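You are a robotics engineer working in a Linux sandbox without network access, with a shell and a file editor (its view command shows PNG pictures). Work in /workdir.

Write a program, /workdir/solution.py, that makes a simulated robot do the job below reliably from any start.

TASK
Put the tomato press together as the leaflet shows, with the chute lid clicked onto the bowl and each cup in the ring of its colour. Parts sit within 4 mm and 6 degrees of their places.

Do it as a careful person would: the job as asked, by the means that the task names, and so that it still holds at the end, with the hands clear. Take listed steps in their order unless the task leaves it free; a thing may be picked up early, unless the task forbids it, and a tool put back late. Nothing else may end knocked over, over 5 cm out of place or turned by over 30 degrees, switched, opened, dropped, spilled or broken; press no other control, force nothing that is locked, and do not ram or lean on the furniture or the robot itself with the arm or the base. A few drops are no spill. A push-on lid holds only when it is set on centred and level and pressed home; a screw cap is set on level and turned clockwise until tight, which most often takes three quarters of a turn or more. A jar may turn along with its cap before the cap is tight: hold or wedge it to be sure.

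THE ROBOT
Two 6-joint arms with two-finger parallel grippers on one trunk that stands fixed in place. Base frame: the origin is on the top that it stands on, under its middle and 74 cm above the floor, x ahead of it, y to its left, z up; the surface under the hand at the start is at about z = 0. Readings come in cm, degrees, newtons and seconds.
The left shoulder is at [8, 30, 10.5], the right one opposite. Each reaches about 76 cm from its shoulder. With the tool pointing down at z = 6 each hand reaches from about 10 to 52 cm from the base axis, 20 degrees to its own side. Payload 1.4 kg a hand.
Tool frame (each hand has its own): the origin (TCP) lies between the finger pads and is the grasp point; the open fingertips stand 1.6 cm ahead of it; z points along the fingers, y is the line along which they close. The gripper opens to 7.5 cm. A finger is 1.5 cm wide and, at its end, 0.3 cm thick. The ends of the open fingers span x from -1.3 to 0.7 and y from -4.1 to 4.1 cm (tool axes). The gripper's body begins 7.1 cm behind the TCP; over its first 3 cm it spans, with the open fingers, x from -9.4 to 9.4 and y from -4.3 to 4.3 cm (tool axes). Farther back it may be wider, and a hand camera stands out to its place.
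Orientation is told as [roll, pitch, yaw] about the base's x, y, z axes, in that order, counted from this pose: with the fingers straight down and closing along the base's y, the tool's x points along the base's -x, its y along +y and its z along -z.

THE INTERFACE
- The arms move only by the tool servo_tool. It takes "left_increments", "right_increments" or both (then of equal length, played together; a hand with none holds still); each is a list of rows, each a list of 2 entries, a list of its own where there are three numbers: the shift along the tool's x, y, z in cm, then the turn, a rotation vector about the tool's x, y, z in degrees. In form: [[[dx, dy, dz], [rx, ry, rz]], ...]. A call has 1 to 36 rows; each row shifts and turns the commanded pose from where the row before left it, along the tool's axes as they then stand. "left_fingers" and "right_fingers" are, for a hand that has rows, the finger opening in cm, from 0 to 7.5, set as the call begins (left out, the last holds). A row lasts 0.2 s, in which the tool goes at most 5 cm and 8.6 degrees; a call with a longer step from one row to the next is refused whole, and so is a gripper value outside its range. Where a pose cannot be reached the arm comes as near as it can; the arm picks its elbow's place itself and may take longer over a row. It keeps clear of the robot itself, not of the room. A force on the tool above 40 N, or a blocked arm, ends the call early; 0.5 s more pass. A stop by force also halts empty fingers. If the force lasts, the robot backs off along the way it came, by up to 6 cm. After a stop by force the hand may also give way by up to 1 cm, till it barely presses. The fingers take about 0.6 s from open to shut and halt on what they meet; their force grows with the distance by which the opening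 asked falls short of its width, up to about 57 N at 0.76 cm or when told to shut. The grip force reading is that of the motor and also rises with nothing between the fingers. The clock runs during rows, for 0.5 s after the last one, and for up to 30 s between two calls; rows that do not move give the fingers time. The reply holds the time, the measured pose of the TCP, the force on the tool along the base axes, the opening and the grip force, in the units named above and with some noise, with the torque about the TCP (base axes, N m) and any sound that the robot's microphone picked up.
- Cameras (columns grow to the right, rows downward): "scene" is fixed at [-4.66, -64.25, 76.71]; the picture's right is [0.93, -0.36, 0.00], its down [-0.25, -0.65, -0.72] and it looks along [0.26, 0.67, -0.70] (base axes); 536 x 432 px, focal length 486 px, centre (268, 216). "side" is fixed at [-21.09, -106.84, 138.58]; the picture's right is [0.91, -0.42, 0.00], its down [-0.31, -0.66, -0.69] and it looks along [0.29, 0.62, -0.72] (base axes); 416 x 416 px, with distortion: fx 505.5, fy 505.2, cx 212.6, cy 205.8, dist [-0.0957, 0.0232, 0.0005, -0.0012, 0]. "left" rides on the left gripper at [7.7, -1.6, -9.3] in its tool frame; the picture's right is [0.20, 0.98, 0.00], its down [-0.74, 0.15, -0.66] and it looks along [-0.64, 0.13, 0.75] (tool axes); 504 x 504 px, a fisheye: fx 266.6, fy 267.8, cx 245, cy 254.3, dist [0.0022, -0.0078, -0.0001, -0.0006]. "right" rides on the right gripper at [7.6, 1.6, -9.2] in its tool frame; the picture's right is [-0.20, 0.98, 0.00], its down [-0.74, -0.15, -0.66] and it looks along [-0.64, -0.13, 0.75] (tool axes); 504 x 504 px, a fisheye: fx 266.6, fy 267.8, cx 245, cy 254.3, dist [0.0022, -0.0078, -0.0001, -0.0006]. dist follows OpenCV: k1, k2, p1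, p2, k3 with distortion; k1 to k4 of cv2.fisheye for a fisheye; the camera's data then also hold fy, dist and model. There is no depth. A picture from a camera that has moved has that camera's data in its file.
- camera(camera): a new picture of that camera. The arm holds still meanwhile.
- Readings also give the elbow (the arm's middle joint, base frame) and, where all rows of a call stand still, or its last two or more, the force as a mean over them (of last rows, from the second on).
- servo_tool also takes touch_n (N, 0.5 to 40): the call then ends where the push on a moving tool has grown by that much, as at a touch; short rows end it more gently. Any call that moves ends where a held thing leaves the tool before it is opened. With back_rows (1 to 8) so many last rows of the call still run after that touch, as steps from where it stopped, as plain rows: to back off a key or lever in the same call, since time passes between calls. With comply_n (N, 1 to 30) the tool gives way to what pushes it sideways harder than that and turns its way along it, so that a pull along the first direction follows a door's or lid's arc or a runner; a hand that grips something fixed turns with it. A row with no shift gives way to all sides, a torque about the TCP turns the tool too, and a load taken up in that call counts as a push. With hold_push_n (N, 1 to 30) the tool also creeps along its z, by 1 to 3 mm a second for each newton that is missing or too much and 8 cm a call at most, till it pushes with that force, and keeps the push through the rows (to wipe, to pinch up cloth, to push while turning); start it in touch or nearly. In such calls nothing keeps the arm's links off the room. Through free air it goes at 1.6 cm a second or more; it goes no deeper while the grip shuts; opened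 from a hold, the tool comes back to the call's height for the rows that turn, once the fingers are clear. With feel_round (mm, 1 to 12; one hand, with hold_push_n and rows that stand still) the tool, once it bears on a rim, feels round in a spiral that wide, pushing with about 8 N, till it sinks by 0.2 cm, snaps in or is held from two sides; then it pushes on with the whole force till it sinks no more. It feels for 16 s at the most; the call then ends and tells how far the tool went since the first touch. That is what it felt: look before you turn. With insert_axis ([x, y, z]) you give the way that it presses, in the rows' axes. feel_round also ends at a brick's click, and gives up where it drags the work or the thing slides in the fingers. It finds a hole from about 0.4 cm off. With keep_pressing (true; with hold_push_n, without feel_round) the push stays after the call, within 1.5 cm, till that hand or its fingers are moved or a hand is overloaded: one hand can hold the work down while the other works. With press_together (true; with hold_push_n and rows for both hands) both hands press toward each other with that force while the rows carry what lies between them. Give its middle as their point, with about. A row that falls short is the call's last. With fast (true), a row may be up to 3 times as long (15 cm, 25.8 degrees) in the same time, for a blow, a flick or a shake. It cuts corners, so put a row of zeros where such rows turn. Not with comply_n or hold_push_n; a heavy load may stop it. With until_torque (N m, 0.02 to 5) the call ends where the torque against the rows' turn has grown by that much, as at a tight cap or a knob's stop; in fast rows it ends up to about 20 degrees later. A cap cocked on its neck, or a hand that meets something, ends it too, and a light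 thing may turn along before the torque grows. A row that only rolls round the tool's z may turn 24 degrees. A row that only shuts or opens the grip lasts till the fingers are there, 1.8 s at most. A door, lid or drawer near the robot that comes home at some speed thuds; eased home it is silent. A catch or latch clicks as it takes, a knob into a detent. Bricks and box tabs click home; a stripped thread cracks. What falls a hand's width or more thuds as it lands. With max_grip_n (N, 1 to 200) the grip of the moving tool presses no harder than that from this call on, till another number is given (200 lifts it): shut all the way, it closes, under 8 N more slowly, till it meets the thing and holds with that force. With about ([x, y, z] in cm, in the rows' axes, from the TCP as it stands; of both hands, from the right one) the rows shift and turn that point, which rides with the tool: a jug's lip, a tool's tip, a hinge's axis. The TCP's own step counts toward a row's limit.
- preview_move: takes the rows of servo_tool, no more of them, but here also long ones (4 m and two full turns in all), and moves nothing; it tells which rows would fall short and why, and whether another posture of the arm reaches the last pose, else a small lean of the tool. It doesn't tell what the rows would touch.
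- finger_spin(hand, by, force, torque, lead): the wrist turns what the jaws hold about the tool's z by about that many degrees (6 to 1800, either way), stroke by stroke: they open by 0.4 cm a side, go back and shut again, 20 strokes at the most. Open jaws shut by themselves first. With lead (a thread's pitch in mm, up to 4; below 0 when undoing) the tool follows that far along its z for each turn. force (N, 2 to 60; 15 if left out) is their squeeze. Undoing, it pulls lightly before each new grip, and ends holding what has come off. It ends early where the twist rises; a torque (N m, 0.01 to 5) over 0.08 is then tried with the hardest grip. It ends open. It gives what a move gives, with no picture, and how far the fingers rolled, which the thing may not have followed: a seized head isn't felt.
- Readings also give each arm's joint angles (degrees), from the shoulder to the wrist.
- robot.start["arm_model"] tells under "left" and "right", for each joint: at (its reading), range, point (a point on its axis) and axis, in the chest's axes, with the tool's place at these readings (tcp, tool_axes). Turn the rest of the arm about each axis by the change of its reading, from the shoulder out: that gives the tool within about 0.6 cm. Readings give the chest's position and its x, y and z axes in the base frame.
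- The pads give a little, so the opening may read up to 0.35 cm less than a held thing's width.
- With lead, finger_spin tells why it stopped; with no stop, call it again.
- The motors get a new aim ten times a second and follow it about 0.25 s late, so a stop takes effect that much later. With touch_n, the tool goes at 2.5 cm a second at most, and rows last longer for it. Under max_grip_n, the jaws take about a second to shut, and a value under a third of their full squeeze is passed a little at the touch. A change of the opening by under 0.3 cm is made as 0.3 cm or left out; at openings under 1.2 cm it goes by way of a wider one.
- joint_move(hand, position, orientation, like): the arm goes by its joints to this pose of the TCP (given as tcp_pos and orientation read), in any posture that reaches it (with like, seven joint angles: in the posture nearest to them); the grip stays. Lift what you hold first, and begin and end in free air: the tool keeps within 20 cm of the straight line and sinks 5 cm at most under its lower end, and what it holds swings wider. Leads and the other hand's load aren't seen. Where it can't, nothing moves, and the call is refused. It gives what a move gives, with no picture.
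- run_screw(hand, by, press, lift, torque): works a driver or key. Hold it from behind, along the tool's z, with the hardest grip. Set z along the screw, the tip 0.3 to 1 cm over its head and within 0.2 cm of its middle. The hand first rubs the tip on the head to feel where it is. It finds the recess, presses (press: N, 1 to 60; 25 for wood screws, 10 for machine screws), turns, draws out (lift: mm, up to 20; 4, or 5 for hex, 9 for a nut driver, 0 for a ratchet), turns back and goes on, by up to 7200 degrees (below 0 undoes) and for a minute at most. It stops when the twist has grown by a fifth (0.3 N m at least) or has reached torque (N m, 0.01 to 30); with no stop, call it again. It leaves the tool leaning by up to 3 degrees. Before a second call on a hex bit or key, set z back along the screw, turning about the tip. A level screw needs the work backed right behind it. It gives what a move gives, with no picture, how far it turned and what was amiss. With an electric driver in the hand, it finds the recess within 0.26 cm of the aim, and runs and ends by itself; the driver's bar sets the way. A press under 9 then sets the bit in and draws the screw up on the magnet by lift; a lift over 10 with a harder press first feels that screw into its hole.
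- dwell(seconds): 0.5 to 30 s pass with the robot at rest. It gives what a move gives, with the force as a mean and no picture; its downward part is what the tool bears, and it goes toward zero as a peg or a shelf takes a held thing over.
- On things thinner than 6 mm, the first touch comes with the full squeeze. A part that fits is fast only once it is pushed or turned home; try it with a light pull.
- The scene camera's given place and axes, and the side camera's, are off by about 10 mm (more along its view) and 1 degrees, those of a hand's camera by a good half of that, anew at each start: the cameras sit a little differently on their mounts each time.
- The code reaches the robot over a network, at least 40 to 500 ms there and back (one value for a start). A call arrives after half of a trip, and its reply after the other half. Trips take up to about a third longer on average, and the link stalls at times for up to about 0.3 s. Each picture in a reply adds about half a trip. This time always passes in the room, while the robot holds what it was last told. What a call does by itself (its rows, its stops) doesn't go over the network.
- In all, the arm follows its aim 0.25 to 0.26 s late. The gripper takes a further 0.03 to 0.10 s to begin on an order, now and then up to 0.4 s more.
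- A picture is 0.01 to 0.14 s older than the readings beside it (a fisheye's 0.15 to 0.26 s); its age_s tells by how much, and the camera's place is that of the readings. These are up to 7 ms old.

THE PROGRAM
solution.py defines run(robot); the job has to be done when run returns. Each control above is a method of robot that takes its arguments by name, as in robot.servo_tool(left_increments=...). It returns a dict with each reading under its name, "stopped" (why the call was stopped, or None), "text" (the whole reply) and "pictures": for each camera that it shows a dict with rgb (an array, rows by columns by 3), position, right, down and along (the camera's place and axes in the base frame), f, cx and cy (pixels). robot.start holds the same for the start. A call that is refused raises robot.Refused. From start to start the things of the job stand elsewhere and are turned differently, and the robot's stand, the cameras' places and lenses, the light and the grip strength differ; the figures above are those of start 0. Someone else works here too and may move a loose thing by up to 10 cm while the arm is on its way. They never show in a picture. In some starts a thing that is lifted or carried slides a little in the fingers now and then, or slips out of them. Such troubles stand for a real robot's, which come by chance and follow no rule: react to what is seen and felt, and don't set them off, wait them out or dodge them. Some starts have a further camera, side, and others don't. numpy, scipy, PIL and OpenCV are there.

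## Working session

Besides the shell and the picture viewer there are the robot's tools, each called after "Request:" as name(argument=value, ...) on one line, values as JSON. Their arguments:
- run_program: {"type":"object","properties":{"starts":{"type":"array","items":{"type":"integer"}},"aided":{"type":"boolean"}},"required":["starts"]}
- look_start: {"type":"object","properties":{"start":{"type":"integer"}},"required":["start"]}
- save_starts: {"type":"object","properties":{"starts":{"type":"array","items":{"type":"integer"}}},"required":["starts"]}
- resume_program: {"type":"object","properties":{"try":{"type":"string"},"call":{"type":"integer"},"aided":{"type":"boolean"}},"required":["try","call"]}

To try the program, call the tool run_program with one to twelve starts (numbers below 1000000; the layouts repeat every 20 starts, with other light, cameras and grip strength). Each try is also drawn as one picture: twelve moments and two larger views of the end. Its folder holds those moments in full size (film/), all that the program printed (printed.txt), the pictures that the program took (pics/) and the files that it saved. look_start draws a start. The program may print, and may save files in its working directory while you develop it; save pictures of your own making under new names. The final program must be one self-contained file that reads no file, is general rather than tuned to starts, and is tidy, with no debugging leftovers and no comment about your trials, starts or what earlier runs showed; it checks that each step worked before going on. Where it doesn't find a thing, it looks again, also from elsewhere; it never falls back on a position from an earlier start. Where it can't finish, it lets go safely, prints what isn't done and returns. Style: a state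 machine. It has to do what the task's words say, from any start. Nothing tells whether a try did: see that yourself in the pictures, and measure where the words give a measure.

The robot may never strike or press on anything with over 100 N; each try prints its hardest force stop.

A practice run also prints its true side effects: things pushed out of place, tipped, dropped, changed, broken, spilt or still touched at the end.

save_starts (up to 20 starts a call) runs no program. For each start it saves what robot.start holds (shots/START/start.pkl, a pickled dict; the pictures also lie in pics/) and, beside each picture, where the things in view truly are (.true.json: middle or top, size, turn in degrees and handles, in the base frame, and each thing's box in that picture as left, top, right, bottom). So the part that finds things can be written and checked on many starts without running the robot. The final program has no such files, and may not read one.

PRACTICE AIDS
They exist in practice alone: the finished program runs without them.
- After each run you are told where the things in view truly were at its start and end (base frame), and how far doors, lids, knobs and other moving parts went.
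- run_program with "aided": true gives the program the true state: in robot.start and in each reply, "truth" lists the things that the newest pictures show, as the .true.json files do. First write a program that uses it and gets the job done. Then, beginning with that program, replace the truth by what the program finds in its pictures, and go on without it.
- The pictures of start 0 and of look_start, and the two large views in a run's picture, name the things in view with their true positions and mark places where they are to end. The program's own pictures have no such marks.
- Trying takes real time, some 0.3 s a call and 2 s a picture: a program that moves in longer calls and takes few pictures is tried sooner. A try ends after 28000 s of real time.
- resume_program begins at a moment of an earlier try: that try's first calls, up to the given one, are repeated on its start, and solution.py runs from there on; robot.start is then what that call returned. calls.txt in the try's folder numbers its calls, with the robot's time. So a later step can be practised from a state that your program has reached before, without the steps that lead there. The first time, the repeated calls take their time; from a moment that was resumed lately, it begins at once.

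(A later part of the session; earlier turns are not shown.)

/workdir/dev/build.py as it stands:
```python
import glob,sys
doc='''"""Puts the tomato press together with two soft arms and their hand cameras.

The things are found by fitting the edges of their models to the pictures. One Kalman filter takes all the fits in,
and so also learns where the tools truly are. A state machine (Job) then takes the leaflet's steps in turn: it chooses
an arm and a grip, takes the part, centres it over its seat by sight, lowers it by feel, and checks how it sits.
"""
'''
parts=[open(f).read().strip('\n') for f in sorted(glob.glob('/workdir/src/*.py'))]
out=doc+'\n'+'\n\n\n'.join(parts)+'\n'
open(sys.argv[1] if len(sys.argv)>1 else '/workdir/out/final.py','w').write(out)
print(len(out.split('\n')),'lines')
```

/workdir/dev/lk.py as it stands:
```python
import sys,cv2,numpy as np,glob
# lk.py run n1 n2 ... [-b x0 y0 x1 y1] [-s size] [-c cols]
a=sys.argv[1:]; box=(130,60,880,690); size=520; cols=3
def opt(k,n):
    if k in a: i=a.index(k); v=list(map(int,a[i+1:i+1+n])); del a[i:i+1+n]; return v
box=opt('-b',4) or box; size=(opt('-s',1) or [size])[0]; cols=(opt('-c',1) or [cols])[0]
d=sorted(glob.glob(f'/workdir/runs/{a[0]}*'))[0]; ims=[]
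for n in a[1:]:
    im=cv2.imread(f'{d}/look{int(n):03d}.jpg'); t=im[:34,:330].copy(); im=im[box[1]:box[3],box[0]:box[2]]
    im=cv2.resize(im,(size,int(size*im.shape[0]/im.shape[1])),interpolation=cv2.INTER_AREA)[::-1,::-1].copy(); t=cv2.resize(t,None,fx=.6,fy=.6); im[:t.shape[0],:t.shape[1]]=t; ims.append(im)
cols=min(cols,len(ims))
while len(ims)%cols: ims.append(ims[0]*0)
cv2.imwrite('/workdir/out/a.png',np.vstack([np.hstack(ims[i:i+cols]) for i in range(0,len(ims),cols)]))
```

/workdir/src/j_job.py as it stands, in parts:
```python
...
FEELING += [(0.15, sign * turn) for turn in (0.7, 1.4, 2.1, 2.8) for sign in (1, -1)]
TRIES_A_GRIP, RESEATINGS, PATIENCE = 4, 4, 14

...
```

```bash
cd /workdir && sed -i 's/TRIES_A_GRIP, RESEATINGS, PATIENCE = 4, 4, 14/TRIES_A_GRIP, RESEATINGS, PATIENCE = 4, 2, 14/' src/j_job.py && echo '{}' > dev/cfg.json && cat dev/harness.py && python dev/build.py /workdir/out/cand11.py && wc -l out/cand11.py
```

```text
# dev harness: logs, overlays, state dumps, resume
import sys; sys.path.insert(0,'/workdir/dev')
for _f in ('/workdir/dev/lib.py',): exec(open(_f).read())
from sv import NAMES,tpose
import builtins,traceback
cv2.setNumThreads(1)
CFG=json.load(open('/workdir/dev/cfg.json'))
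TM={}; LOG=open('log.txt','w'); TILES=[]; ST={'calls':0,'looks':0,'state':'','truth':{},'reply':None}
def log(*a): builtins.print(*a,file=LOG,flush=True)
def print(*a,**k):
    builtins.print(*a,**k)
    if not k: log('!!',*a)
def f2(v): return ' '.join(f'{x:.2f}' for x in np.ravel(v))
class Proxy:
    def __init__(s,r): s._r=r; s.start=r.start; s.Refused=r.Refused
    def __getattr__(s,k):
        f=getattr(s._r,k)
        def g(**kw):
            ST['calls']+=1; t0=time.time(); r=f(**kw); TM[k]=TM.get(k,0)+time.time()-t0; TM['n'+k]=TM.get('n'+k,0)+1; TM['rows']=TM.get('rows',0)+sum(len(v) for a,v in kw.items() if 'incre' in a)
            if k!='camera': ST['reply']=r
            if r.get('truth'):
                T=r['truth']; T=T['things'] if isinstance(T,dict) else T
                ST['truth']={**{n:t for n,t in ST['truth'].items() if 'base' in n},**{t['name']:t for t in T}}
            odd=[l for l in r['text'].split('\n') if l and not l.startswith(('left_','right_','t:','chest','head','left joints allow','right joints allow','truth','taken'))]
            if odd and k!='camera': log('    ##',k,{a:b for a,b in kw.items() if 'incre' not in a and a not in('like','position','orientation')},' | '.join(odd)[:400])
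            return r
        return g
def wrapm(cls,name,after):
    f=getattr(cls,name)
    def g(s,*a,**k):
        r=f(s,*a,**k); after(s,r,*a,**k); return r
    g.__name__=name; setattr(cls,name,g)
def after_follow(s,r,postures,free=True,push=0,**k):
    e=(forward(s.side,s.q)-forward(s.side,postures[-1]))[:3,3]; R=ST['reply']
    log(f'    move#{ST["calls"]} {s.name[0]} n{len(postures)} err {f2(e)} dq {np.abs(s.q-postures[-1]).max():.1f} F {R[s.name+"_force"]} w {s.width}'+('' if free else f' push {push}'))
    builtins.print(json.dumps(dict(c=ST['calls'],arm=s.name,free=bool(free),push=float(push),n=len(postures),causes=ST.pop('causes',None),short=(postures[-1]-s.q).tolist(),lag=(inverse(s.side,s.aim)-s.q).tolist(),est=s.lag.tolist(),q=s.q.tolist(),held=ST.get('held'),at=list(s.weight_at),F=R[s.name+'_force'],T=R[s.name+'_ft_torque'])),file=LAGS,flush=True)
wrapm(Arm,'follow',after_follow)
wrapm(Arm,'learn_lag',lambda s,r,causes,*a: ST.update(causes=causes.tolist())); LAGS=open('lags.jsonl','w')
wrapm(Scene,'put',lambda s,r,t,h,*a: ST.update(held=t.name if isinstance(h,Arm) else None if ST.get('held')==t.name else ST.get('held')))
wrapm(Arm,'set_fingers',lambda s,r,*a,**k: log(f'    fingers {a[0]:.2f} -> {s.width} {ST["reply"][s.name+"_grasp_force"]}'))
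_accept=Scene.accept; FITS=[]
def accept(s,arm,view,thing,f,floor):
    M=inv(arm.camera)@thing.world; r=_accept(s,arm,view,thing,f,floor)
    if r is not None: FITS.append((thing,r,f,gap(M,f.pose),s.blockers(arm,thing)))
    return r
Scene.accept=accept
wrapm(Scene,'find',lambda s,r,arm,view,thing,*a,**k: ST['state']!='survey' and log('    find',thing.name,k or '',r,f2(thing.world[:3,3])+f' tilt {tilt_of(thing.world):.0f}' if r else ''))
def after_look(j,r,watched=None,*a,**k):
    ST['looks']+=1; arm=j.arm
    log(f'  look{ST["looks"]}#{ST["calls"]} {arm.name[0]}',r,'; '.join(f"{t.name} {f.score:.2f}/{f.count:.0f} d{np.linalg.norm(g[:3]):.2f} a{np.linalg.norm(g[3:5]):.1f}"+('' if ok else ' MISS') for t,ok,f,g,b in FITS))
    if j.todo and j.plan and j.part.pose is not None:
        O=j.off_seat(j.step); off=f'off seat {f2(O[:3,3])} tilt {tilt_of(O):.1f} yaw {heading(O[:,0]):.1f}'
        if j.holding: log('     inhand',f2(gap(inv(j.plan.grip),j.part.pose)),'|',off)
        elif j.part.holder is not None: log('     '+off)
        T=ST['truth']; n=NAMES[j.part.name]
        if n in T and NAMES['base'] in T:
            t=T[n]; B=tpose('base',T[NAMES['base']]); E=inv(j.scene.base.world)@j.part.world; log('     truth',f2(apply(inv(B),t['centre'])),t['foot_top_z'],'tilt',t['tilt'],'yaw',round(wrap(t['yaw']-T[NAMES['base']]['yaw']),1),'| est',f2(apply(E,[0,-.45*(j.part.name=='bowl'),t['size'][2]/2])),f'yaw {heading(E[:,0]):.0f}')
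    im=np.ascontiguousarray(cv2.resize((255*(j.view.rgb[:,:,::-1]/255.)**.75).astype(np.uint8),None,fx=2,fy=2,interpolation=cv2.INTER_CUBIC))
    for t,ok,f,g,b in FITS:
        for u in Outline(j.view,t.solids,f.pose,b,300).pixels: cv2.circle(im,tuple(np.rint((2*u+.5)*8).astype(int)),8,((255,0,255) if t is watched else (0,255,255)) if ok else (0,0,255),-1,cv2.LINE_AA,3)
    cv2.putText(im,f'{ST["looks"]} {j.step.part if j.todo else ""} {ST["state"]}',(5,25),0,.8,(0,255,255),2)
    cv2.imwrite(f'look{ST["looks"]:03d}.jpg',im,[1,85]); FITS.clear()
wrapm(Job,'look',after_look)
def dump(j):
    b=j.scene.belief; nm=lambda h:None if h is None else h.name
    return dict(cov=b.cov,rows={m.name:r for m,r in b.rows.items()},calls=ST['calls'],looks=ST['looks'],red=j.scene.red_side,
        steps={k:[(s.part,s.seat,s.period,s.offered) if s.aside else s.part for s in getattr(j,k)] for k in('todo','done')},
        arms={n:{k:v for k,v in vars(a).items() if k not in('robot','belief')} for n,a in j.arms.items()},arm=j.arm.name,
        things={n:(t.pose,nm(t.holder),t.turn_proof,[s.frame for s in t.solids],t.astray) for n,t in j.scene.things.items()},
        job={k:v for k,v in vars(j).items() if k not in('robot','scene','arms','arm','view','plan','taken','todo','done','undone')},view=j.view and j.view.lens,
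        plan=j.plan and {**vars(j.plan),'arm':j.plan.arm.name,'hold':vars(j.plan.hold)},taken=j.taken and {**vars(j.taken),'arm':j.taken.arm.name,'hold':vars(j.taken.hold)},state=ST['state'])
def load(j,d):
    b=j.scene.belief; M={**j.arms,**j.scene.things,None:None}
    b.cov=d['cov']; b.rows={M[n]:r for n,r in d['rows'].items()}; ST['calls']=d['calls']; ST['looks']=d['looks']; j.scene.red_side=d['red']
    for n,a in d['arms'].items(): vars(j.arms[n]).update(a)
    for n,(p,h,tp,fr,*ast) in d['things'].items():
        t=M[n]; t.pose,t.holder,t.turn_proof=p,M[h],tp; t.astray=bool(ast and ast[0])
    S={s.part:s for s in leaflet_steps(math.copysign(1,d['red']))}
    for k,v in d['steps'].items(): setattr(j,k,[S[s] if isinstance(s,str) else S[s[0]].offer(j.scene.base,j.scene.base.world@s[1]) if s[3:]==(True,) else S[s[0]].set_aside(j.scene.base,j.scene.base.world@s[1],s[2]) for s in v])
    vars(j).update(d['job']); j.arm=M[d['arm']]
    if d['view'] is not None: j.view=View({**d['view'],'rgb':cv2.imdecode(d['view']['rgb'],1) if d['view']['rgb'].ndim<3 else d['view']['rgb']})
    for k in('plan','taken'):
        if d.get(k): setattr(j,k,Plan(**{'choice':(0,1,0),**d[k],'arm':M[d[k]['arm']],'hold':Hold(**d[k]['hold'])}))
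_src=open('/workdir/src/j_job.py').read(); import re
STATES=sorted(set(re.findall(r'def (\w+)\(self\):',_src[_src.index('# The states'):])))
def wraps(n):
    f=getattr(Job,n)
    def g(j):
        ST['state']=n; d=dump(j)
        if d['view'] is not None: d['view']={**d['view'],'rgb':cv2.imencode('.jpg',j.view.rgb,[1,97 if n in('seek','lost') else 30])[1]}
        pickle.dump(d,open(f'state{ST["calls"]:03d}_{n}.pkl','wb'))
        log(f'{n} #{ST["calls"]}',(j.step.part+' aside'*j.step.aside) if j.todo else '',f'{time.time()-T0:.0f}s')
        if n=='choose' and j.todo and j.step.part==CFG.get('until'): return None
        r=f(j)
        if n=='begin': FITS.clear(); log('  missing',[t.name for t in j.scene.things.values() if t.pose is None],'red',round(j.scene.red_side))
        if n in('choose','reach','carry') and j.plan: p=j.plan; log(f'  plan {p.arm.name} tilt {tilt_of(p.grip@pose(TOOL_DOWN)):.0f} drop {p.drop} cost {p.cost:.1f}')
        return r
    g.__name__=n; setattr(Job,n,g)
for _n in STATES: wraps(_n)
T0=time.time()
if CFG.get('extra'): exec(open(CFG['extra']).read())
def run(robot):
    global T0; T0=time.time()
    r=Proxy(robot)
    try:
        if CFG.get('resume'):
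            d=pickle.load(open(CFG['resume'],'rb')); r.start=start(0); j=Job(r); load(j,d); j.run(getattr(j,d['state']))
        else:
            j=Job(r); j.run(j.rise)
    except Exception: log('!! CRASH',traceback.format_exc()); raise
    log('end',f'{time.time()-T0:.0f}s',{k:round(v) for k,v in TM.items()},'cpu',round(time.process_time()))
2348 lines
2347 out/cand11.py
```

Request:
run_program(starts=[69])

```text
start 69: the program ran to its end; ended at 664 s after 272 calls; force stops 0; side effects: none; picture: runs/037_start69/film.png
truly, at the start (base frame, cm): tomato press base middle [33.2, 8.8, 7.5], turned -86.0 degrees; green skin cup middle [27.5, -10.7, 3.9], turned 22.0 degrees; red sauce cup middle [25.9, -20.6, 3.9], turned -90.0 degrees; press bowl middle [36.2, 46.1, 3.5], turned -85.0 degrees; shaft seal middle [25.7, 27.3, 1.0], turned 31.0 degrees; wiper cage middle [38.4, 30.6, 3.6], turned -85.0 degrees; sieve basket middle [20.9, 48.5, 4.2], turned -16.0 degrees; press auger middle [23.4, -31.9, 4.1], turned -58.0 degrees; feed funnel middle [36.2, -30.3, 2.2], turned 87.0 degrees; tomato pusher middle [22.0, 36.0, 4.4], turned -85.0 degrees; chute lid middle [41.2, -13.2, 4.7], turned -90.0 degrees; white drying tray middle [34.4, -20.6, 0.6], turned -90.0 degrees; green drying tray middle [30.7, 38.4, 0.6], turned -85.0 degrees; press leaflet middle [60.4, 10.5, 13.3], turned -86.0 degrees
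truly, at the end (base frame, cm): tomato press base middle [33.3, 8.8, 7.5], turned -86.0 degrees; green skin cup middle [26.5, 14.2, 4.0], turned 30.0 degrees; red sauce cup middle [27.4, 2.7, 4.0], turned -95.0 degrees; press bowl middle [35.5, 9.1, 13.8], turned -93.0 degrees; shaft seal middle [37.2, 11.8, 12.3], turned 123.0 degrees; wiper cage middle [35.7, 9.0, 18.4], turned -93.0 degrees; sieve basket middle [41.9, 32.9, 4.2], turned -157.0 degrees; press auger middle [23.4, -31.9, 4.1], turned -58.0 degrees; feed funnel middle [36.2, -30.3, 2.2], turned 87.0 degrees; tomato pusher middle [22.0, 36.0, 4.4], turned -85.0 degrees; chute lid middle [41.2, -13.2, 4.7], turned -90.0 degrees; green drying tray middle [30.7, 38.4, 0.6], turned -85.0 degrees; white drying tray middle [34.4, -20.6, 0.6], turned -90.0 degrees; press leaflet middle [60.4, 10.5, 13.3], turned -86.0 degrees
cage: it doesn't go onto its seat
cage: it doesn't go onto its seat
cage: it doesn't go onto its seat
sieve: it doesn't go onto its seat
sieve: it doesn't go onto its seat
sieve: the arm was stopped: something is in its way
sieve: it doesn't go onto its seat
sieve: no grip takes it from where it is to its seat
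Not put in place: sieve, auger, lid, funnel, pusher.
```

```bash
cd /workdir && grep -n -v "move#" runs/037_start69/log.txt | sed -n '20,125p' | cut -c1-230
```

```text
35:     inhand 0.27 -0.01 0.06 -1.68 -1.17 -0.01 | off seat 23.32 -3.04 2.22 tilt 1.9 yaw -71.8
36:carry #27 red cup 120s
38:  look4#29 r True red cup 0.78/150 d0.07 a0.5; green cup 0.91/78 d0.36 a0.6; base 0.78/362 d0.29 a0.4; lid 0.81/103 d0.08 a0.2
39:     inhand 0.31 -0.01 0.04 -1.56 -1.43 -0.01 | off seat -0.10 0.15 3.33 tilt 0.3 yaw -79.7
40:  plan right tilt 20 drop 0.0 cost 3.2
41:enter #29 red cup 138s
43:  look5#31 r True red cup 0.78/151 d0.04 a0.2; green cup 0.88/74 d0.09 a0.3; base 0.77/360 d0.06 a0.3; lid 0.78/91 d0.05 a0.1
44:     inhand 0.32 -0.00 0.04 -1.52 -1.53 -0.01 | off seat -0.06 0.07 1.71 tilt 0.2 yaw -79.7
47:lower #33 red cup 150s
49:release #34 red cup 153s
50:    fingers 1.15 -> 1.15 0.1
52:check #36 red cup 156s
53:  look6#37 r True red cup 0.77/134 d0.27 a0.4; green cup 0.86/79 d0.12 a0.1; base 0.77/354 d0.15 a0.3; lid 0.84/103 d0.08 a0.1
54:     off seat 0.05 -0.02 0.11 tilt 0.2 yaw -80.1
55:tick_off #37 red cup 158s
56:choose #37 green cup 158s
57:  plan left tilt 20 drop 0.0 cost 3.0
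58:reach #37 green cup 162s
61:  look7#41 l True green cup 0.74/164 d0.29 a0.6; red cup 0.89/30 d0.13 a0.1; base 0.92/90 d0.11 a0.2; funnel 0.63/84 d0.04 a0.2; lid 0.71/146 d0.04 a0.2; auger 0.51/86 d0.05 a0.1
62:  plan left tilt 20 drop 0.0 cost 3.3
63:grasp #41 green cup 190s
65:  look8#43 l True green cup 0.77/156 d0.16 a0.2; red cup 0.94/38 d0.03 a0.2; base 0.88/92 d0.06 a0.0; funnel 0.57/63 d0.05 a0.1; lid 0.69/132 d0.04 a0.2; auger 0.52/87 d0.05 a0.1
70:    fingers 0.00 -> 0.32 59.3
72:    find auger  True 23.13 -33.27 0.11 tilt 0
73:  look9#50 l True green cup 0.76/147 d0.25 a2.5; red cup 0.87/38 d0.15 a0.1; base 0.90/90 d0.08 a0.0; funnel 0.60/34 d0.08 a0.1; lid 0.64/150 d0.04 a0.0; auger 0.49/77 d0.07 a0.1 MISS; auger 0.56/77 d0.52 a0.0
74:     inhand 0.10 0.18 -0.06 2.37 0.76 -0.06 | off seat 24.71 -0.72 2.30 tilt 2.4 yaw -162.6
75:carry #50 green cup 219s
77:  look10#52 l True green cup 0.66/151 d0.09 a0.3; red cup 0.80/54 d0.42 a0.5; base 0.77/304 d0.16 a0.7; cage 0.70/266 d0.16 a0.3; seal 0.85/40 d0.02 a0.0
78:     inhand 0.11 0.22 -0.04 2.56 0.75 -0.06 | off seat 0.02 0.07 3.45 tilt 0.2 yaw -150.1
79:  plan left tilt 20 drop 0.0 cost 3.3
80:enter #52 green cup 241s
82:  look11#54 l True green cup 0.70/147 d0.10 a0.1; red cup 0.81/81 d0.21 a0.7; base 0.81/303 d0.09 a0.5; cage 0.69/248 d0.09 a0.2; seal 0.85/38 d0.02 a0.0
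83:     inhand 0.14 0.21 -0.02 2.58 0.72 -0.06 | off seat 0.06 0.20 1.78 tilt 0.4 yaw -150.0
86:lower #56 green cup 257s
88:release #57 green cup 261s
89:    fingers 1.15 -> 1.12 0.0
91:check #59 green cup 265s
92:  look12#60 l True green cup 0.75/137 d0.41 a0.3; red cup 0.81/88 d0.13 a0.2; base 0.76/344 d0.10 a0.4; cage 0.71/262 d0.03 a0.2; seal 0.90/43 d0.02 a0.0
93:     off seat -0.22 -0.13 0.17 tilt 0.1 yaw -150.1
94:tick_off #60 green cup 267s
95:choose #60 bowl 267s
96:  plan left tilt 30 drop 0.0 cost 3.4
97:reach #60 bowl 269s
99:  look13#62 l True bowl 0.81/287 d0.16 a0.5; cage 0.63/251 d0.08 a0.2
100:  plan left tilt 30 drop 0.0 cost 3.5
101:grasp #62 bowl 284s
103:  look14#64 l True bowl 0.81/257 d0.07 a0.2; cage 0.58/187 d0.05 a0.1
107:    fingers 0.00 -> 0.38 59.3
109:  look15#70 l True bowl 0.80/185 d0.45 a1.9
110:     inhand -0.13 -0.27 0.43 -0.99 -1.24 -0.95 | off seat -37.26 2.24 -7.29 tilt 1.6 yaw -3.7
111:carry #70 bowl 308s
113:  look16#72 l True bowl 0.80/189 d0.03 a0.1; base 0.74/67 d0.07 a0.3; cage 0.75/98 d0.13 a0.1
114:     inhand -0.12 -0.26 0.42 -0.91 -1.21 -0.80 | off seat 0.02 -0.08 7.68 tilt 1.0 yaw 0.2
115:  plan left tilt 30 drop 0.0 cost 3.5
116:enter #72 bowl 327s
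119:  look17#75 l True bowl 0.75/183 d0.01 a0.2; base 0.85/86 d0.09 a0.1; cage 0.74/131 d0.07 a0.0
120:     inhand -0.12 -0.26 0.42 -0.86 -1.17 -0.75 | off seat -0.03 0.07 2.51 tilt 0.1 yaw 0.2
124:lower #78 bowl 347s
127:release #80 bowl 353s
128:    fingers 1.20 -> 1.15 0.0
130:check #82 bowl 357s
131:  look18#83 l True bowl 0.76/237 d0.16 a0.5; base 0.75/108 d0.23 a0.2; cage 0.74/86 d0.05 a0.0
132:     off seat 0.00 0.05 0.03 tilt 0.5 yaw -1.8
133:tick_off #83 bowl 359s
134:choose #83 seal 359s
135:  plan left tilt 14 drop 0.5 cost 13.9
136:reach #83 seal 361s
138:  look19#85 l True seal 0.85/113 d0.46 a0.3; green cup 0.81/43 d0.31 a0.2; base 0.81/164 d0.31 a0.7; bowl 0.84/39 d0.06 a0.1; cage 0.75/285 d0.14 a0.4; pusher 0.85/71 d0.24 a0.1
139:  plan left tilt 14 drop 0.5 cost 13.9
140:grasp #85 seal 374s
142:  look20#87 l True seal 0.83/113 d0.23 a0.3; green cup 0.85/38 d0.11 a0.1; base 0.81/149 d0.14 a0.2; bowl 0.78/25 d0.04 a0.1; cage 0.74/214 d0.10 a0.2; pusher 0.83/63 d0.10 a0.2
147:    fingers 4.00 -> 3.97 1.5
149:  look21#94 l True seal 0.78/107 d0.35 a0.3; green cup 0.87/31 d0.04 a0.1; base 0.82/150 d0.11 a0.2; bowl 0.81/29 d0.02 a0.1; cage 0.76/240 d0.04 a0.2; pusher 0.81/61 d0.08 a0.1
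150:     inhand 0.08 0.18 -0.01 -0.30 -0.17 -0.31 | off seat -18.69 -9.00 -7.92 tilt 0.6 yaw -89.5
151:carry #94 seal 397s
153:  look22#97 l True seal 0.72/106 d0.16 a0.5; green cup 0.62/24 d0.35 a0.3; red cup 0.62/62 d0.25 a0.3; base 0.74/157 d0.17 a0.6; bowl 0.72/283 d0.04 a0.1
154:     inhand 0.08 0.19 -0.03 -0.63 -0.02 0.06 | off seat 0.07 0.15 6.68 tilt 0.4 yaw 0.2
155:  plan left tilt 14 drop 0.3 cost 13.9
156:enter #97 seal 413s
158:  look23#99 l True seal 0.75/75 d0.03 a0.3; green cup 0.70/24 d0.06 a0.0; red cup 0.72/59 d0.13 a0.4; base 0.73/159 d0.06 a0.3; bowl 0.70/244 d0.06 a0.2; lid 0.71/109 d0.04 a0.1; cage 0.70/145 d0.05 a0.0
159:     inhand 0.09 0.21 -0.04 -0.45 -0.10 -0.06 | off seat 0.16 0.24 2.09 tilt 0.5 yaw -0.0
161:lower #100 seal 429s
163:release #101 seal 432s
164:    fingers 5.24 -> 5.28 0.1
166:check #103 seal 435s
167:  look24#104 l True seal 0.79/63 d0.20 a1.0; green cup 0.72/28 d0.05 a0.0; red cup 0.72/63 d0.13 a0.3; base 0.69/176 d0.06 a0.3; bowl 0.73/276 d0.04 a0.2; cage 0.72/175 d0.10 a0.1
168:     off seat -0.01 0.02 -0.04 tilt 0.8 yaw 0.1
169:tick_off #104 seal 438s
170:choose #104 cage 438s
171:  plan left tilt 30 drop 1.1 cost 8.0
172:reach #104 cage 440s
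174:  look25#106 l True cage 0.75/463 d0.07 a0.3
175:  plan left tilt 30 drop 1.1 cost 8.1
176:grasp #106 cage 454s
178:  look26#108 l True cage 0.72/489 d0.08 a0.1
181:    fingers 0.00 -> 0.38 59.3
183:  look27#113 l True cage 0.68/496 d0.28 a0.5; base 0.74/57 d0.21 a0.2
184:     inhand 0.26 -0.06 0.21 0.48 -0.17 -3.13 | off seat -21.73 2.73 -7.72 tilt 0.4 yaw -120.4
185:carry #113 cage 473s
187:  look28#115 l True cage 0.63/496 d0.03 a0.3; base 0.81/61 d0.08 a0.2; bowl 0.70/173 d0.04 a0.3; seal 0.79/44 d0.06 a0.5
188:     inhand 0.26 -0.07 0.20 0.33 -0.10 -3.16 | off seat 0.07 -0.07 8.03 tilt 0.5 yaw -120.6
189:  plan left tilt 30 drop 0.0 cost 8.1
190:enter #115 cage 491s
192:  look29#117 l True cage 0.66/497 d0.02 a0.1; base 0.78/83 d0.05 a0.2; bowl 0.74/138 d0.03 a0.1; seal 0.72/27 d0.01 a0.0
193:     inhand 0.25 -0.08 0.20 0.28 -0.08 -3.17 | off seat 0.10 0.01 6.40 tilt 0.3 yaw -120.1
195:lower #118 cage 505s
```

```bash
cd /workdir && sed -n '159,168p;185,275p' runs/037_start69/log.txt | cut -c1-230
```

```text
     inhand 0.09 0.21 -0.04 -0.45 -0.10 -0.06 | off seat 0.16 0.24 2.09 tilt 0.5 yaw -0.0
    move#100 l n2 err 0.02 -0.02 -0.02 dq 0.2 F [5.6, -2.8, 2.6] w 4.29
lower #100 seal 429s
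    move#101 l n5 err 0.03 0.10 0.08 dq 0.3 F [4.4, -3.9, 1.8] w 4.29 push 0
release #101 seal 432s
    fingers 5.24 -> 5.28 0.1
    move#103 l n6 err -0.06 0.06 -0.06 dq 0.9 F [-4.9, 3.6, -4.7] w 5.28 push 0.0
check #103 seal 435s
  look24#104 l True seal 0.79/63 d0.20 a1.0; green cup 0.72/28 d0.05 a0.0; red cup 0.72/63 d0.13 a0.3; base 0.69/176 d0.06 a0.3; bowl 0.73/276 d0.04 a0.2; cage 0.72/175 d0.10 a0.1
     off seat -0.01 0.02 -0.04 tilt 0.8 yaw 0.1
carry #113 cage 473s
    move#114 l n24 err 0.05 -0.19 -0.04 dq 0.3 F [-4.0, 4.0, -5.5] w 0.38
  look28#115 l True cage 0.63/496 d0.03 a0.3; base 0.81/61 d0.08 a0.2; bowl 0.70/173 d0.04 a0.3; seal 0.79/44 d0.06 a0.5
     inhand 0.26 -0.07 0.20 0.33 -0.10 -3.16 | off seat 0.07 -0.07 8.03 tilt 0.5 yaw -120.6
  plan left tilt 30 drop 0.0 cost 8.1
enter #115 cage 491s
    move#116 l n3 err 0.02 -0.09 -0.03 dq 0.3 F [5.7, -2.2, 3.8] w 0.38
  look29#117 l True cage 0.66/497 d0.02 a0.1; base 0.78/83 d0.05 a0.2; bowl 0.74/138 d0.03 a0.1; seal 0.72/27 d0.01 a0.0
     inhand 0.25 -0.08 0.20 0.28 -0.08 -3.17 | off seat 0.10 0.01 6.40 tilt 0.3 yaw -120.1
    move#118 l n2 err 0.03 -0.00 0.06 dq 0.1 F [5.9, -2.0, 4.7] w 0.38
lower #118 cage 505s
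    move#119 l n6 err 0.09 -0.00 -0.06 dq 0.3 F [4.5, -2.2, 3.5] w 0.38 push 0
    move#120 l n13 err -0.04 0.06 1.00 dq 0.9 F [3.2, -1.9, 5.5] w 0.38 push 0
    move#121 l n4 err -0.07 0.01 0.81 dq 0.8 F [-1.9, 2.3, 9.5] w 0.38 push 3
feel #121 cage 524s
    move#122 l n8 err -0.05 0.17 0.39 dq 0.7 F [-4.7, 2.9, 0.9] w 0.38 push 3
    move#123 l n8 err -0.08 0.16 0.39 dq 0.5 F [-5.9, 1.4, 0.8] w 0.38 push 3
    move#124 l n8 err -0.16 0.15 0.39 dq 0.6 F [-5.3, 1.6, 2.4] w 0.38 push 3
    move#125 l n8 err -0.29 0.16 0.38 dq 1.1 F [-5.5, 1.5, 2.6] w 0.38 push 3
!! cage: it doesn't go onto its seat
recover #125 cage 559s
    move#126 l n13 err 0.05 -0.04 -0.02 dq 0.4 F [-4.8, 1.1, -6.2] w 0.38 push 0.0
  look30#128 l True cage 0.65/497 d0.01 a0.1; base 0.75/60 d0.12 a0.1; bowl 0.69/170 d0.05 a0.2; seal 0.77/46 d0.03 a0.2
     inhand 0.26 -0.08 0.20 0.25 -0.07 -3.16 | off seat -0.02 0.15 7.97 tilt 1.0 yaw -120.2
carry #128 cage 573s
    move#129 l n2 err 0.16 -0.10 0.11 dq 0.6 F [-3.9, 2.4, -5.6] w 0.38
  look31#130 l True cage 0.65/497 d0.01 a0.1; base 0.74/61 d0.05 a0.1; bowl 0.71/171 d0.03 a0.1; seal 0.77/48 d0.02 a0.1
     inhand 0.26 -0.08 0.20 0.24 -0.07 -3.16 | off seat 0.12 0.18 8.08 tilt 0.7 yaw -120.2
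  plan left tilt 30 drop 0.0 cost 8.1
enter #130 cage 582s
    move#131 l n4 err -0.06 -0.04 -0.01 dq 0.4 F [4.0, -3.8, 2.6] w 0.38
  look32#132 l True cage 0.66/497 d0.01 a0.0; base 0.77/87 d0.10 a0.1; bowl 0.75/137 d0.05 a0.2; seal 0.62/25 d0.01 a0.1
     inhand 0.26 -0.08 0.19 0.23 -0.07 -3.15 | off seat 0.06 -0.13 6.36 tilt 0.0 yaw -120.3
    move#133 l n2 err -0.03 -0.02 0.03 dq 0.1 F [0.6, -0.8, 3.2] w 0.38
lower #133 cage 594s
    move#134 l n6 err -0.02 -0.04 0.10 dq 0.2 F [4.2, -3.5, 4.2] w 0.38 push 0
    move#135 l n13 err -0.02 0.02 1.01 dq 1.4 F [3.2, -2.2, 6.3] w 0.38 push 0
    move#136 l n4 err -0.03 0.02 0.81 dq 1.1 F [-4.0, 1.4, 8.5] w 0.38 push 3
feel #136 cage 610s
    move#137 l n8 err -0.11 0.06 0.38 dq 0.7 F [-5.4, 1.2, 0.9] w 0.38 push 3
    move#138 l n8 err -0.14 0.03 0.39 dq 0.6 F [-5.0, 0.9, 1.2] w 0.38 push 3
    move#139 l n8 err -0.25 0.04 0.39 dq 0.6 F [-6.2, 1.4, 1.1] w 0.38 push 3
    move#140 l n8 err -0.30 0.06 0.38 dq 1.0 F [-6.2, 2.0, 1.8] w 0.38 push 3
!! cage: it doesn't go onto its seat
recover #140 cage 647s
    move#141 l n13 err -0.04 -0.00 0.10 dq 0.3 F [-5.4, 1.9, -5.7] w 0.38 push 0.0
  look33#143 l True cage 0.65/497 d0.01 a0.0; base 0.74/62 d0.10 a0.1; bowl 0.71/172 d0.01 a0.1; seal 0.75/46 d0.02 a0.1
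     inhand 0.26 -0.08 0.19 0.23 -0.07 -3.14 | off seat -0.02 0.07 8.13 tilt 0.3 yaw -120.1
carry #143 cage 661s
    move#144 l n2 err 0.07 -0.11 0.07 dq 0.3 F [-4.8, 3.1, -7.0] w 0.38
  look34#145 l True cage 0.65/497 d0.00 a0.1; base 0.77/59 d0.11 a0.1; bowl 0.71/171 d0.04 a0.2; seal 0.75/45 d0.03 a0.1
     inhand 0.26 -0.08 0.19 0.22 -0.07 -3.14 | off seat 0.02 0.08 8.04 tilt 0.2 yaw -120.2
  plan left tilt 30 drop 0.0 cost 8.1
enter #145 cage 670s
    move#146 l n3 err -0.01 0.02 0.19 dq 0.4 F [4.8, -2.3, 3.1] w 0.38
  look35#147 l True cage 0.66/497 d0.01 a0.0; base 0.79/82 d0.07 a0.2; bowl 0.72/137 d0.03 a0.1; seal 0.75/25 d0.01 a0.0
     inhand 0.26 -0.08 0.19 0.21 -0.07 -3.14 | off seat -0.04 0.01 6.56 tilt 0.4 yaw -120.2
    move#148 l n2 err 0.16 -0.06 -0.05 dq 0.7 F [1.0, 0.8, 2.5] w 0.38
    move#149 l n2 err 0.08 -0.01 0.40 dq 0.7 F [-2.7, 2.0, -5.3] w 0.38
    move#150 l n2 err 0.01 0.01 0.16 dq 0.3 F [0.2, -0.6, 2.2] w 0.38
lower #150 cage 692s
    move#151 l n6 err 0.02 0.00 0.08 dq 0.1 F [4.9, -1.5, 3.5] w 0.38 push 0
    move#152 l n13 err -0.08 0.02 1.00 dq 1.2 F [2.9, -0.9, 6.3] w 0.38 push 0
    move#153 l n4 err -0.07 0.03 0.82 dq 1.0 F [-1.3, 1.2, 9.4] w 0.38 push 3
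feel #153 cage 708s
    move#154 l n8 err -0.05 0.18 0.35 dq 0.5 F [-4.9, 1.6, 1.2] w 0.38 push 3
    move#155 l n8 err -0.09 0.13 0.38 dq 0.6 F [-5.0, 1.0, 2.2] w 0.38 push 3
    move#156 l n8 err -0.19 0.13 0.37 dq 0.7 F [-5.5, 0.8, 2.4] w 0.38 push 3
    move#157 l n8 err -0.30 0.11 0.37 dq 0.8 F [-6.4, 1.5, 2.0] w 0.38 push 3
!! cage: it doesn't go onto its seat
recover #157 cage 744s
    move#158 l n13 err -0.00 0.00 0.13 dq 0.3 F [-5.3, 2.6, -5.5] w 0.38 push 0.0
  look36#160 l True cage 0.65/496 d0.01 a0.1; base 0.77/60 d0.13 a0.1; bowl 0.69/169 d0.03 a0.2; seal 0.76/46 d0.02 a0.1
     inhand 0.26 -0.08 0.19 0.21 -0.08 -3.13 | off seat -0.03 0.10 8.13 tilt 0.9 yaw -119.9
carry #160 cage 757s
    move#161 l n2 err 0.05 -0.04 0.09 dq 0.4 F [-4.9, 0.7, -6.0] w 0.38
  look37#162 l True cage 0.65/497 d0.01 a0.0; base 0.80/61 d0.04 a0.1; bowl 0.70/170 d0.03 a0.1; seal 0.81/46 d0.01 a0.1
     inhand 0.26 -0.08 0.19 0.21 -0.08 -3.12 | off seat 0.08 0.04 8.11 tilt 0.4 yaw -120.1
  plan left tilt 30 drop 0.0 cost 8.1
enter #162 cage 764s
    move#163 l n4 err -0.02 -0.05 0.12 dq 0.1 F [3.8, -2.6, 3.2] w 0.38
  look38#164 l True cage 0.65/497 d0.01 a0.0; base 0.77/83 d0.02 a0.1; bowl 0.73/136 d0.01 a0.0; seal 0.71/27 d0.01 a0.0
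     inhand 0.26 -0.08 0.19 0.21 -0.09 -3.12 | off seat 0.04 -0.02 6.51 tilt 0.2 yaw -120.1
    move#165 l n2 err 0.04 -0.05 0.04 dq 0.2 F [5.0, -2.2, 4.5] w 0.38
lower #165 cage 777s
    move#166 l n6 err 0.09 -0.07 0.01 dq 0.2 F [5.0, -2.7, 3.6] w 0.38 push 0
    move#167 l n13 err -0.05 -0.06 0.40 dq 0.5 F [3.8, -1.7, 4.7] w 0.38 push 0
    move#168 l n3 err -0.08 0.00 0.01 dq 0.3 F [-0.1, -0.6, 7.3] w 0.38 push 3
release #168 cage 793s
    ## servo_tool {'left_fingers': 1.2000000000000002} left hand out of reach, approached as far as the arm can: row 1 (row 1: the arm can't take that pose from this posture; short by 0.0 cm and 3.0 degrees)
    fingers 1.20 -> 1.18 0.2
```

```bash
cd /workdir && export OMP_NUM_THREADS=1 OPENBLAS_NUM_THREADS=1 && python dev/lk.py 037_start69 24 28 29 30 31 32 -s 520 -c 3
```

```text
(no output)
```

View /workdir/out/a.png

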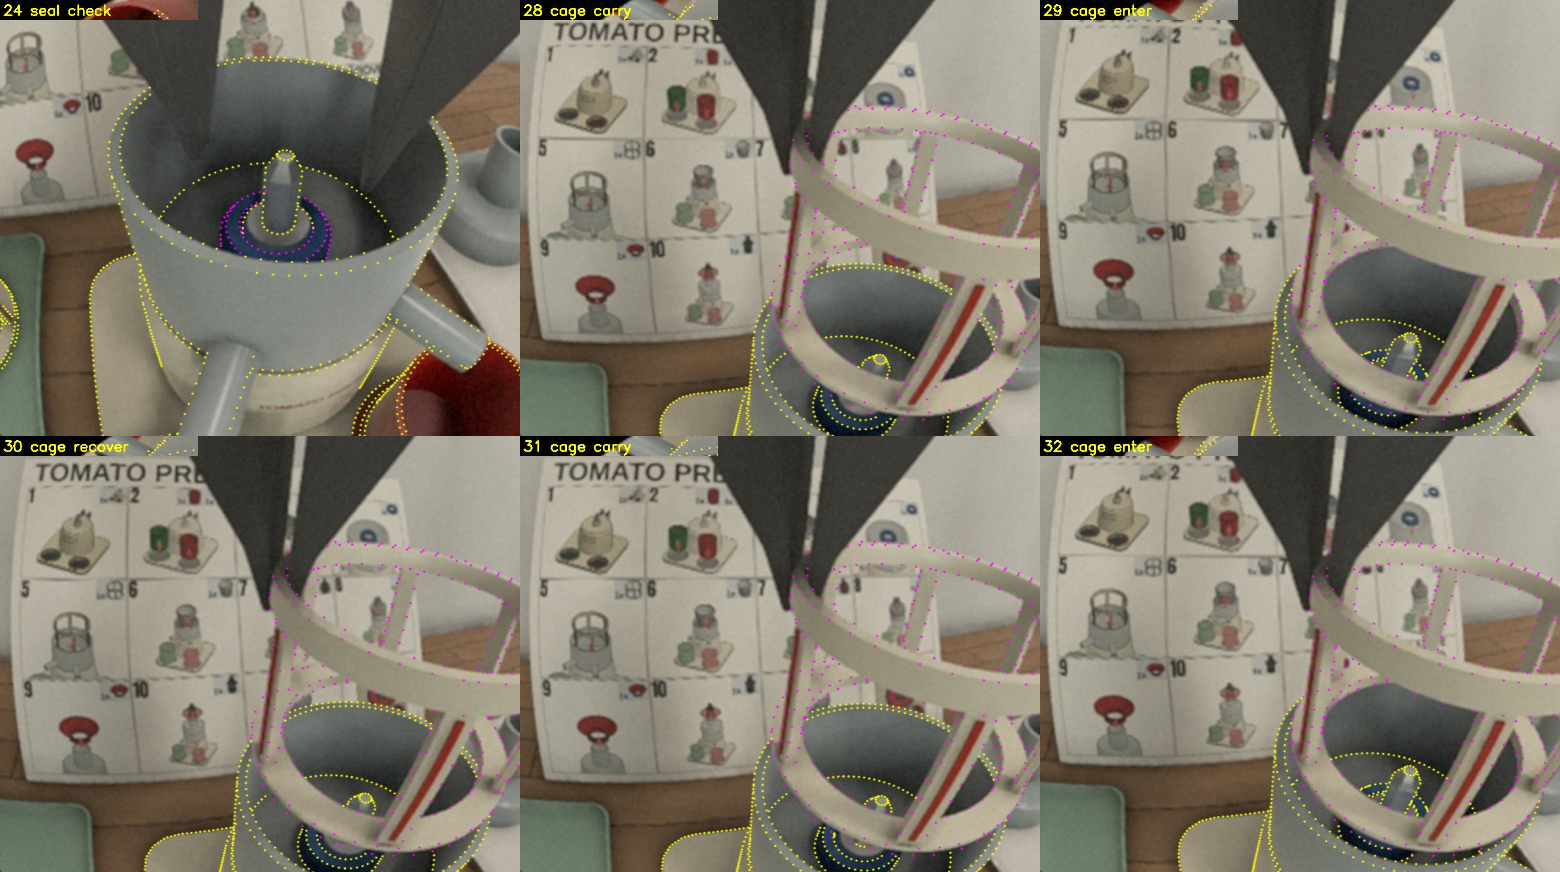

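```bash
cd /workdir && for r in runs/02[6-9]_*; do [ -f $r/log.txt ] && awk -v r=$r '/^(choose|carry) .* cage/{c=1} /^(choose|carry) .* (sieve)/{c=0} c&&/plan/{printf "%s/%s ",$4,$6} END{print r}' $r/log.txt; done | tail -40; diff out/cand10.py out/cand11.py | head -150
```

```text
runs/026_start3
runs/027_start10
runs/027_start11
runs/027_start12
runs/027_start13
runs/027_start14
runs/027_start15
runs/027_start16
runs/027_start17
runs/027_start18
runs/027_start19
runs/027_start8
runs/027_start9
runs/028_start14
runs/029_start9
373c373,374
< GRIPPER_PATCH = np.s_[430:480, 200:290]
---
> GRIPPER_PATCH = np.s_[430:480, 200:290]  # grey, and so a measure of the colour cast
> USUAL_HIGHLIGHTS = 5.09
395a397
>         self.tints[..., 0] -= 0.8 * (np.percentile(self.tints[self.usable > 0, 0], 90) - USUAL_HIGHLIGHTS)
748c750
<     finger = np.concatenate([np.linspace(levels[0], levels[1], 4)[:-1], np.linspace(levels[1], levels[2], 4),
---
>     finger = np.concatenate([np.linspace(levels[0], levels[1], 7)[:-1], np.linspace(levels[1], levels[2], 8),
961c963
<     "base": (base_shape, 1, ((4.75, 0.03, 0.13), (0.4, 0.04, 0.04))),
---
>     "base": (base_shape, 1, ((4.6, 0.03, 0.14), (0.5, 0.05, 0.05))),
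968c970
<     "auger": (auger_shape, 2, ((3.85, 0.31, 0.45), (0.35, 0.08, 0.16))),
---
>     "auger": (auger_shape, 2, ((3.85, 0.3, 0.43), (0.35, 0.09, 0.16))),
981a984
> FOUND_AT = {"auger": FAIR_FIT}  # its flights hardly show against its core
1076a1080,1085
>     def quartered(self, places):
>         """The places, each turned about the thing's middle by some quarter turns, which may leave it much alike."""
>         turns = 90 * self.rng.integers(0, 4, len(places))
>         swings = spin(2, places[:, 2]) - spin(2, places[:, 2] + turns)
>         return places + np.c_[swings[:, :2, :3] @ self.thing.middle, turns]
> 
1093,1094c1102,1103
<                 more = np.repeat(places, 50, 0) + self.rng.normal(size=(50 * len(kept), 3)) * step / (lever + 1e-9)
<                 places = self.turned(np.r_[places, more])
---
>                 more = self.quartered(np.repeat(places, 100 if self.thing.order else 50, 0))
>                 places = self.turned(np.r_[places, more + self.rng.normal(size=more.shape) * step / (lever + 1e-9)])
1216c1225
<             if enough and fit.score > GOOD_FIT and colour > GOOD_COLOUR:
---
>             if enough and fit.score > FOUND_AT.get(thing.name, GOOD_FIT) and colour > GOOD_COLOUR:
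1507,1508c1516,1517
<              spares=[Hold((1.83, 1.15), 0.75, 0.7, 1.5, range(-15, 46, 15)),
<                      Hold((1.83, 1.15), 0.75, 0.7, 1.6, range(-15, 46, 15), slant=True, askew=25)]),
---
>              spares=[Hold((1.83, 1.15), 0.7, 0.7, 1.4, (-12, -5, 5, 15, 30, 45), slant=True, askew=askew)
>                      for askew in (0, 12, 25)]),
1543,1544c1552,1553
<         self.solids = [(MAST, np.eye(4))] + [(t.bulk, t.world) for t in scene.known()
<                                              if t.holder is not arm and (meeting or t.holder is not other)]
---
>         self.solids = [(MAST, np.eye(4), 0)] + [(t.bulk, t.world, LEAST_ROOM * t.flat) for t in scene.known()
>                                                 if t.holder is not arm and (meeting or t.holder is not other)]
1569c1578
<         to_things = [distance_to(solids, M, centres, FAR + radii) for solids, M in self.solids]
---
>         to_things = [distance_to(solids, M, centres, FAR + radii) + give for solids, M, give in self.solids]
1658a1668,1674
> def clear_height(scene, part, place):
>     """The height at which a part that rises from this place is clear of all that stands round it."""
>     points = np.concatenate([apply(t.world, t.points) for t in scene.known() if t is not part])
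>     under = norm((points - place[:3, 3])[:, :2], axis=1) < part.foot + 0.3
>     return points[under, 2].max(initial=0) + 0.3 + HOVER
> 
> 
1661,1664c1677,1678
<     part, seat = scene.things[step.part], seat_of(scene, step)[:3, 3]
<     points = np.concatenate([apply(t.world, t.points) for t in scene.known() if t is not part])
<     under = norm((points - seat)[:, :2], axis=1) < part.foot + 0.3
<     return max(points[under, 2].max(initial=0) - seat[2] + 0.3, step.entry) + HOVER
---
>     seat = seat_of(scene, step)
>     return max(clear_height(scene, scene.things[step.part], seat) - seat[2, 3], step.entry + HOVER)
1751c1765
< MOVED_AT_MOST, CLOSE, NEAR, ALL_ROUND = 14, 21, 28, 60
---
> MOVED_AT_MOST, NEAR, ALL_ROUND = 14, 28, 60
1756c1770
< TRIES_A_GRIP, PATIENCE = 4, 14
---
> TRIES_A_GRIP, RESEATINGS, PATIENCE = 4, 2, 14
1768c1782
<         self.lookouts, self.shunned, self.setbacks = list(LOOKOUTS), [], 0
---
>         self.lookouts, self.shunned, self.setbacks, self.reseatings = list(LOOKOUTS), [], 0, 0
1837,1840c1851,1853
<         """Raises the hand a little, or from the seat until the part in it is clear of all round the seat."""
<         nested = self.holding and norm(self.off_seat(self.step)[:2, 3]) < 2
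<         rise = max(hover_height(self.scene, self.step) - self.height(), 2) if nested else 2
<         self.arm.glide(raised(self.arm.world, rise), free=not nested)
---
>         """Raises the hand a little, and until the part in it is clear of all that stands round it."""
>         rise = clear_height(self.scene, self.part, self.part.world) - self.part.world[2, 3] if self.holding else 0
>         self.arm.glide(raised(self.arm.world, max(rise, 2)), free=rise < 4)
1876c1889
<         """Looks at a thing from that posture, close by or among the others, which shows most of it."""
---
>         """Looks at a thing from that posture, close by or among the others, which shows it best."""
1881c1894
<             shown.append(Outline(self.view, thing.solids, M, blockers).weight.sum())
---
>             shown.append(Outline(self.view, thing.solids, M, blockers).weight.sum() * unit(M[:3, 3])[2])
1886c1899
<         """Finds a flat thing anew from close above, where it shows how it lies."""
---
>         """Seeks a flat thing from close above, where it shows how it lies; tells whether it was found."""
1895c1908,1920
<         self.scene.find(arm, self.view, thing, fallen=True)
---
>         return self.scene.find(arm, self.view, thing, fallen=True)
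> 
>     def look_into_bowl(self, ring):
>         """Seeks a ring where the bowl's wall would hide it; tells whether it was found."""
>         bowl, last = self.scene.things["bowl"], ring.pose
>         if bowl.pose is None:
>             return False
>         self.scene.put(ring, None, raised(bowl.world, 0.5), FALLEN)
>         ring.astray = True
>         if found := self.look_closely(ring):
>             return found
>         ring.pose, ring.astray = last, True
>         return False
1901a1927,1928
>         if thing.flat and self.look_into_bowl(thing):
>             return True
1936c1963
<         """Goes on with this plan and its step before the present one, or gives up if there is none."""
---
>         """Goes on with this plan and its step before the present one, if there is one."""
1938c1965
<             return self.give_up
---
>             return self.reseat
2044a2072,2074
>         if not self.step.clicks and self.misfit(self.step) < 1:
>             self.scene.put(self.part, self.scene.base, self.part.world, SET_DOWN)
>             return self.tick_off
2061c2091
<             elif thing.flat and norm((thing.world - self.arm.camera)[:3, 3]) > CLOSE:
---
>             elif thing.flat:
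2063c2093,2095
<         return self.carry if self.holding else self.choose
---
>         if self.holding:
>             return self.carry
>         return self.setback("not all is where it was seen", self.seek) if self.scene.astray() else self.choose
2087a2120,2131
>     def reseat(self):
>         """A ring that no grip reaches in the bowl comes to lie otherwise when the bowl is lifted and set on again."""
>         ring, bowl = self.part, self.scene.things["bowl"]
>         inside = ring.flat and norm(apply(inv(bowl.world) @ ring.world, ring.middle) - bowl.middle) < bowl.foot
>         if not inside or self.reseatings == RESEATINGS:
```

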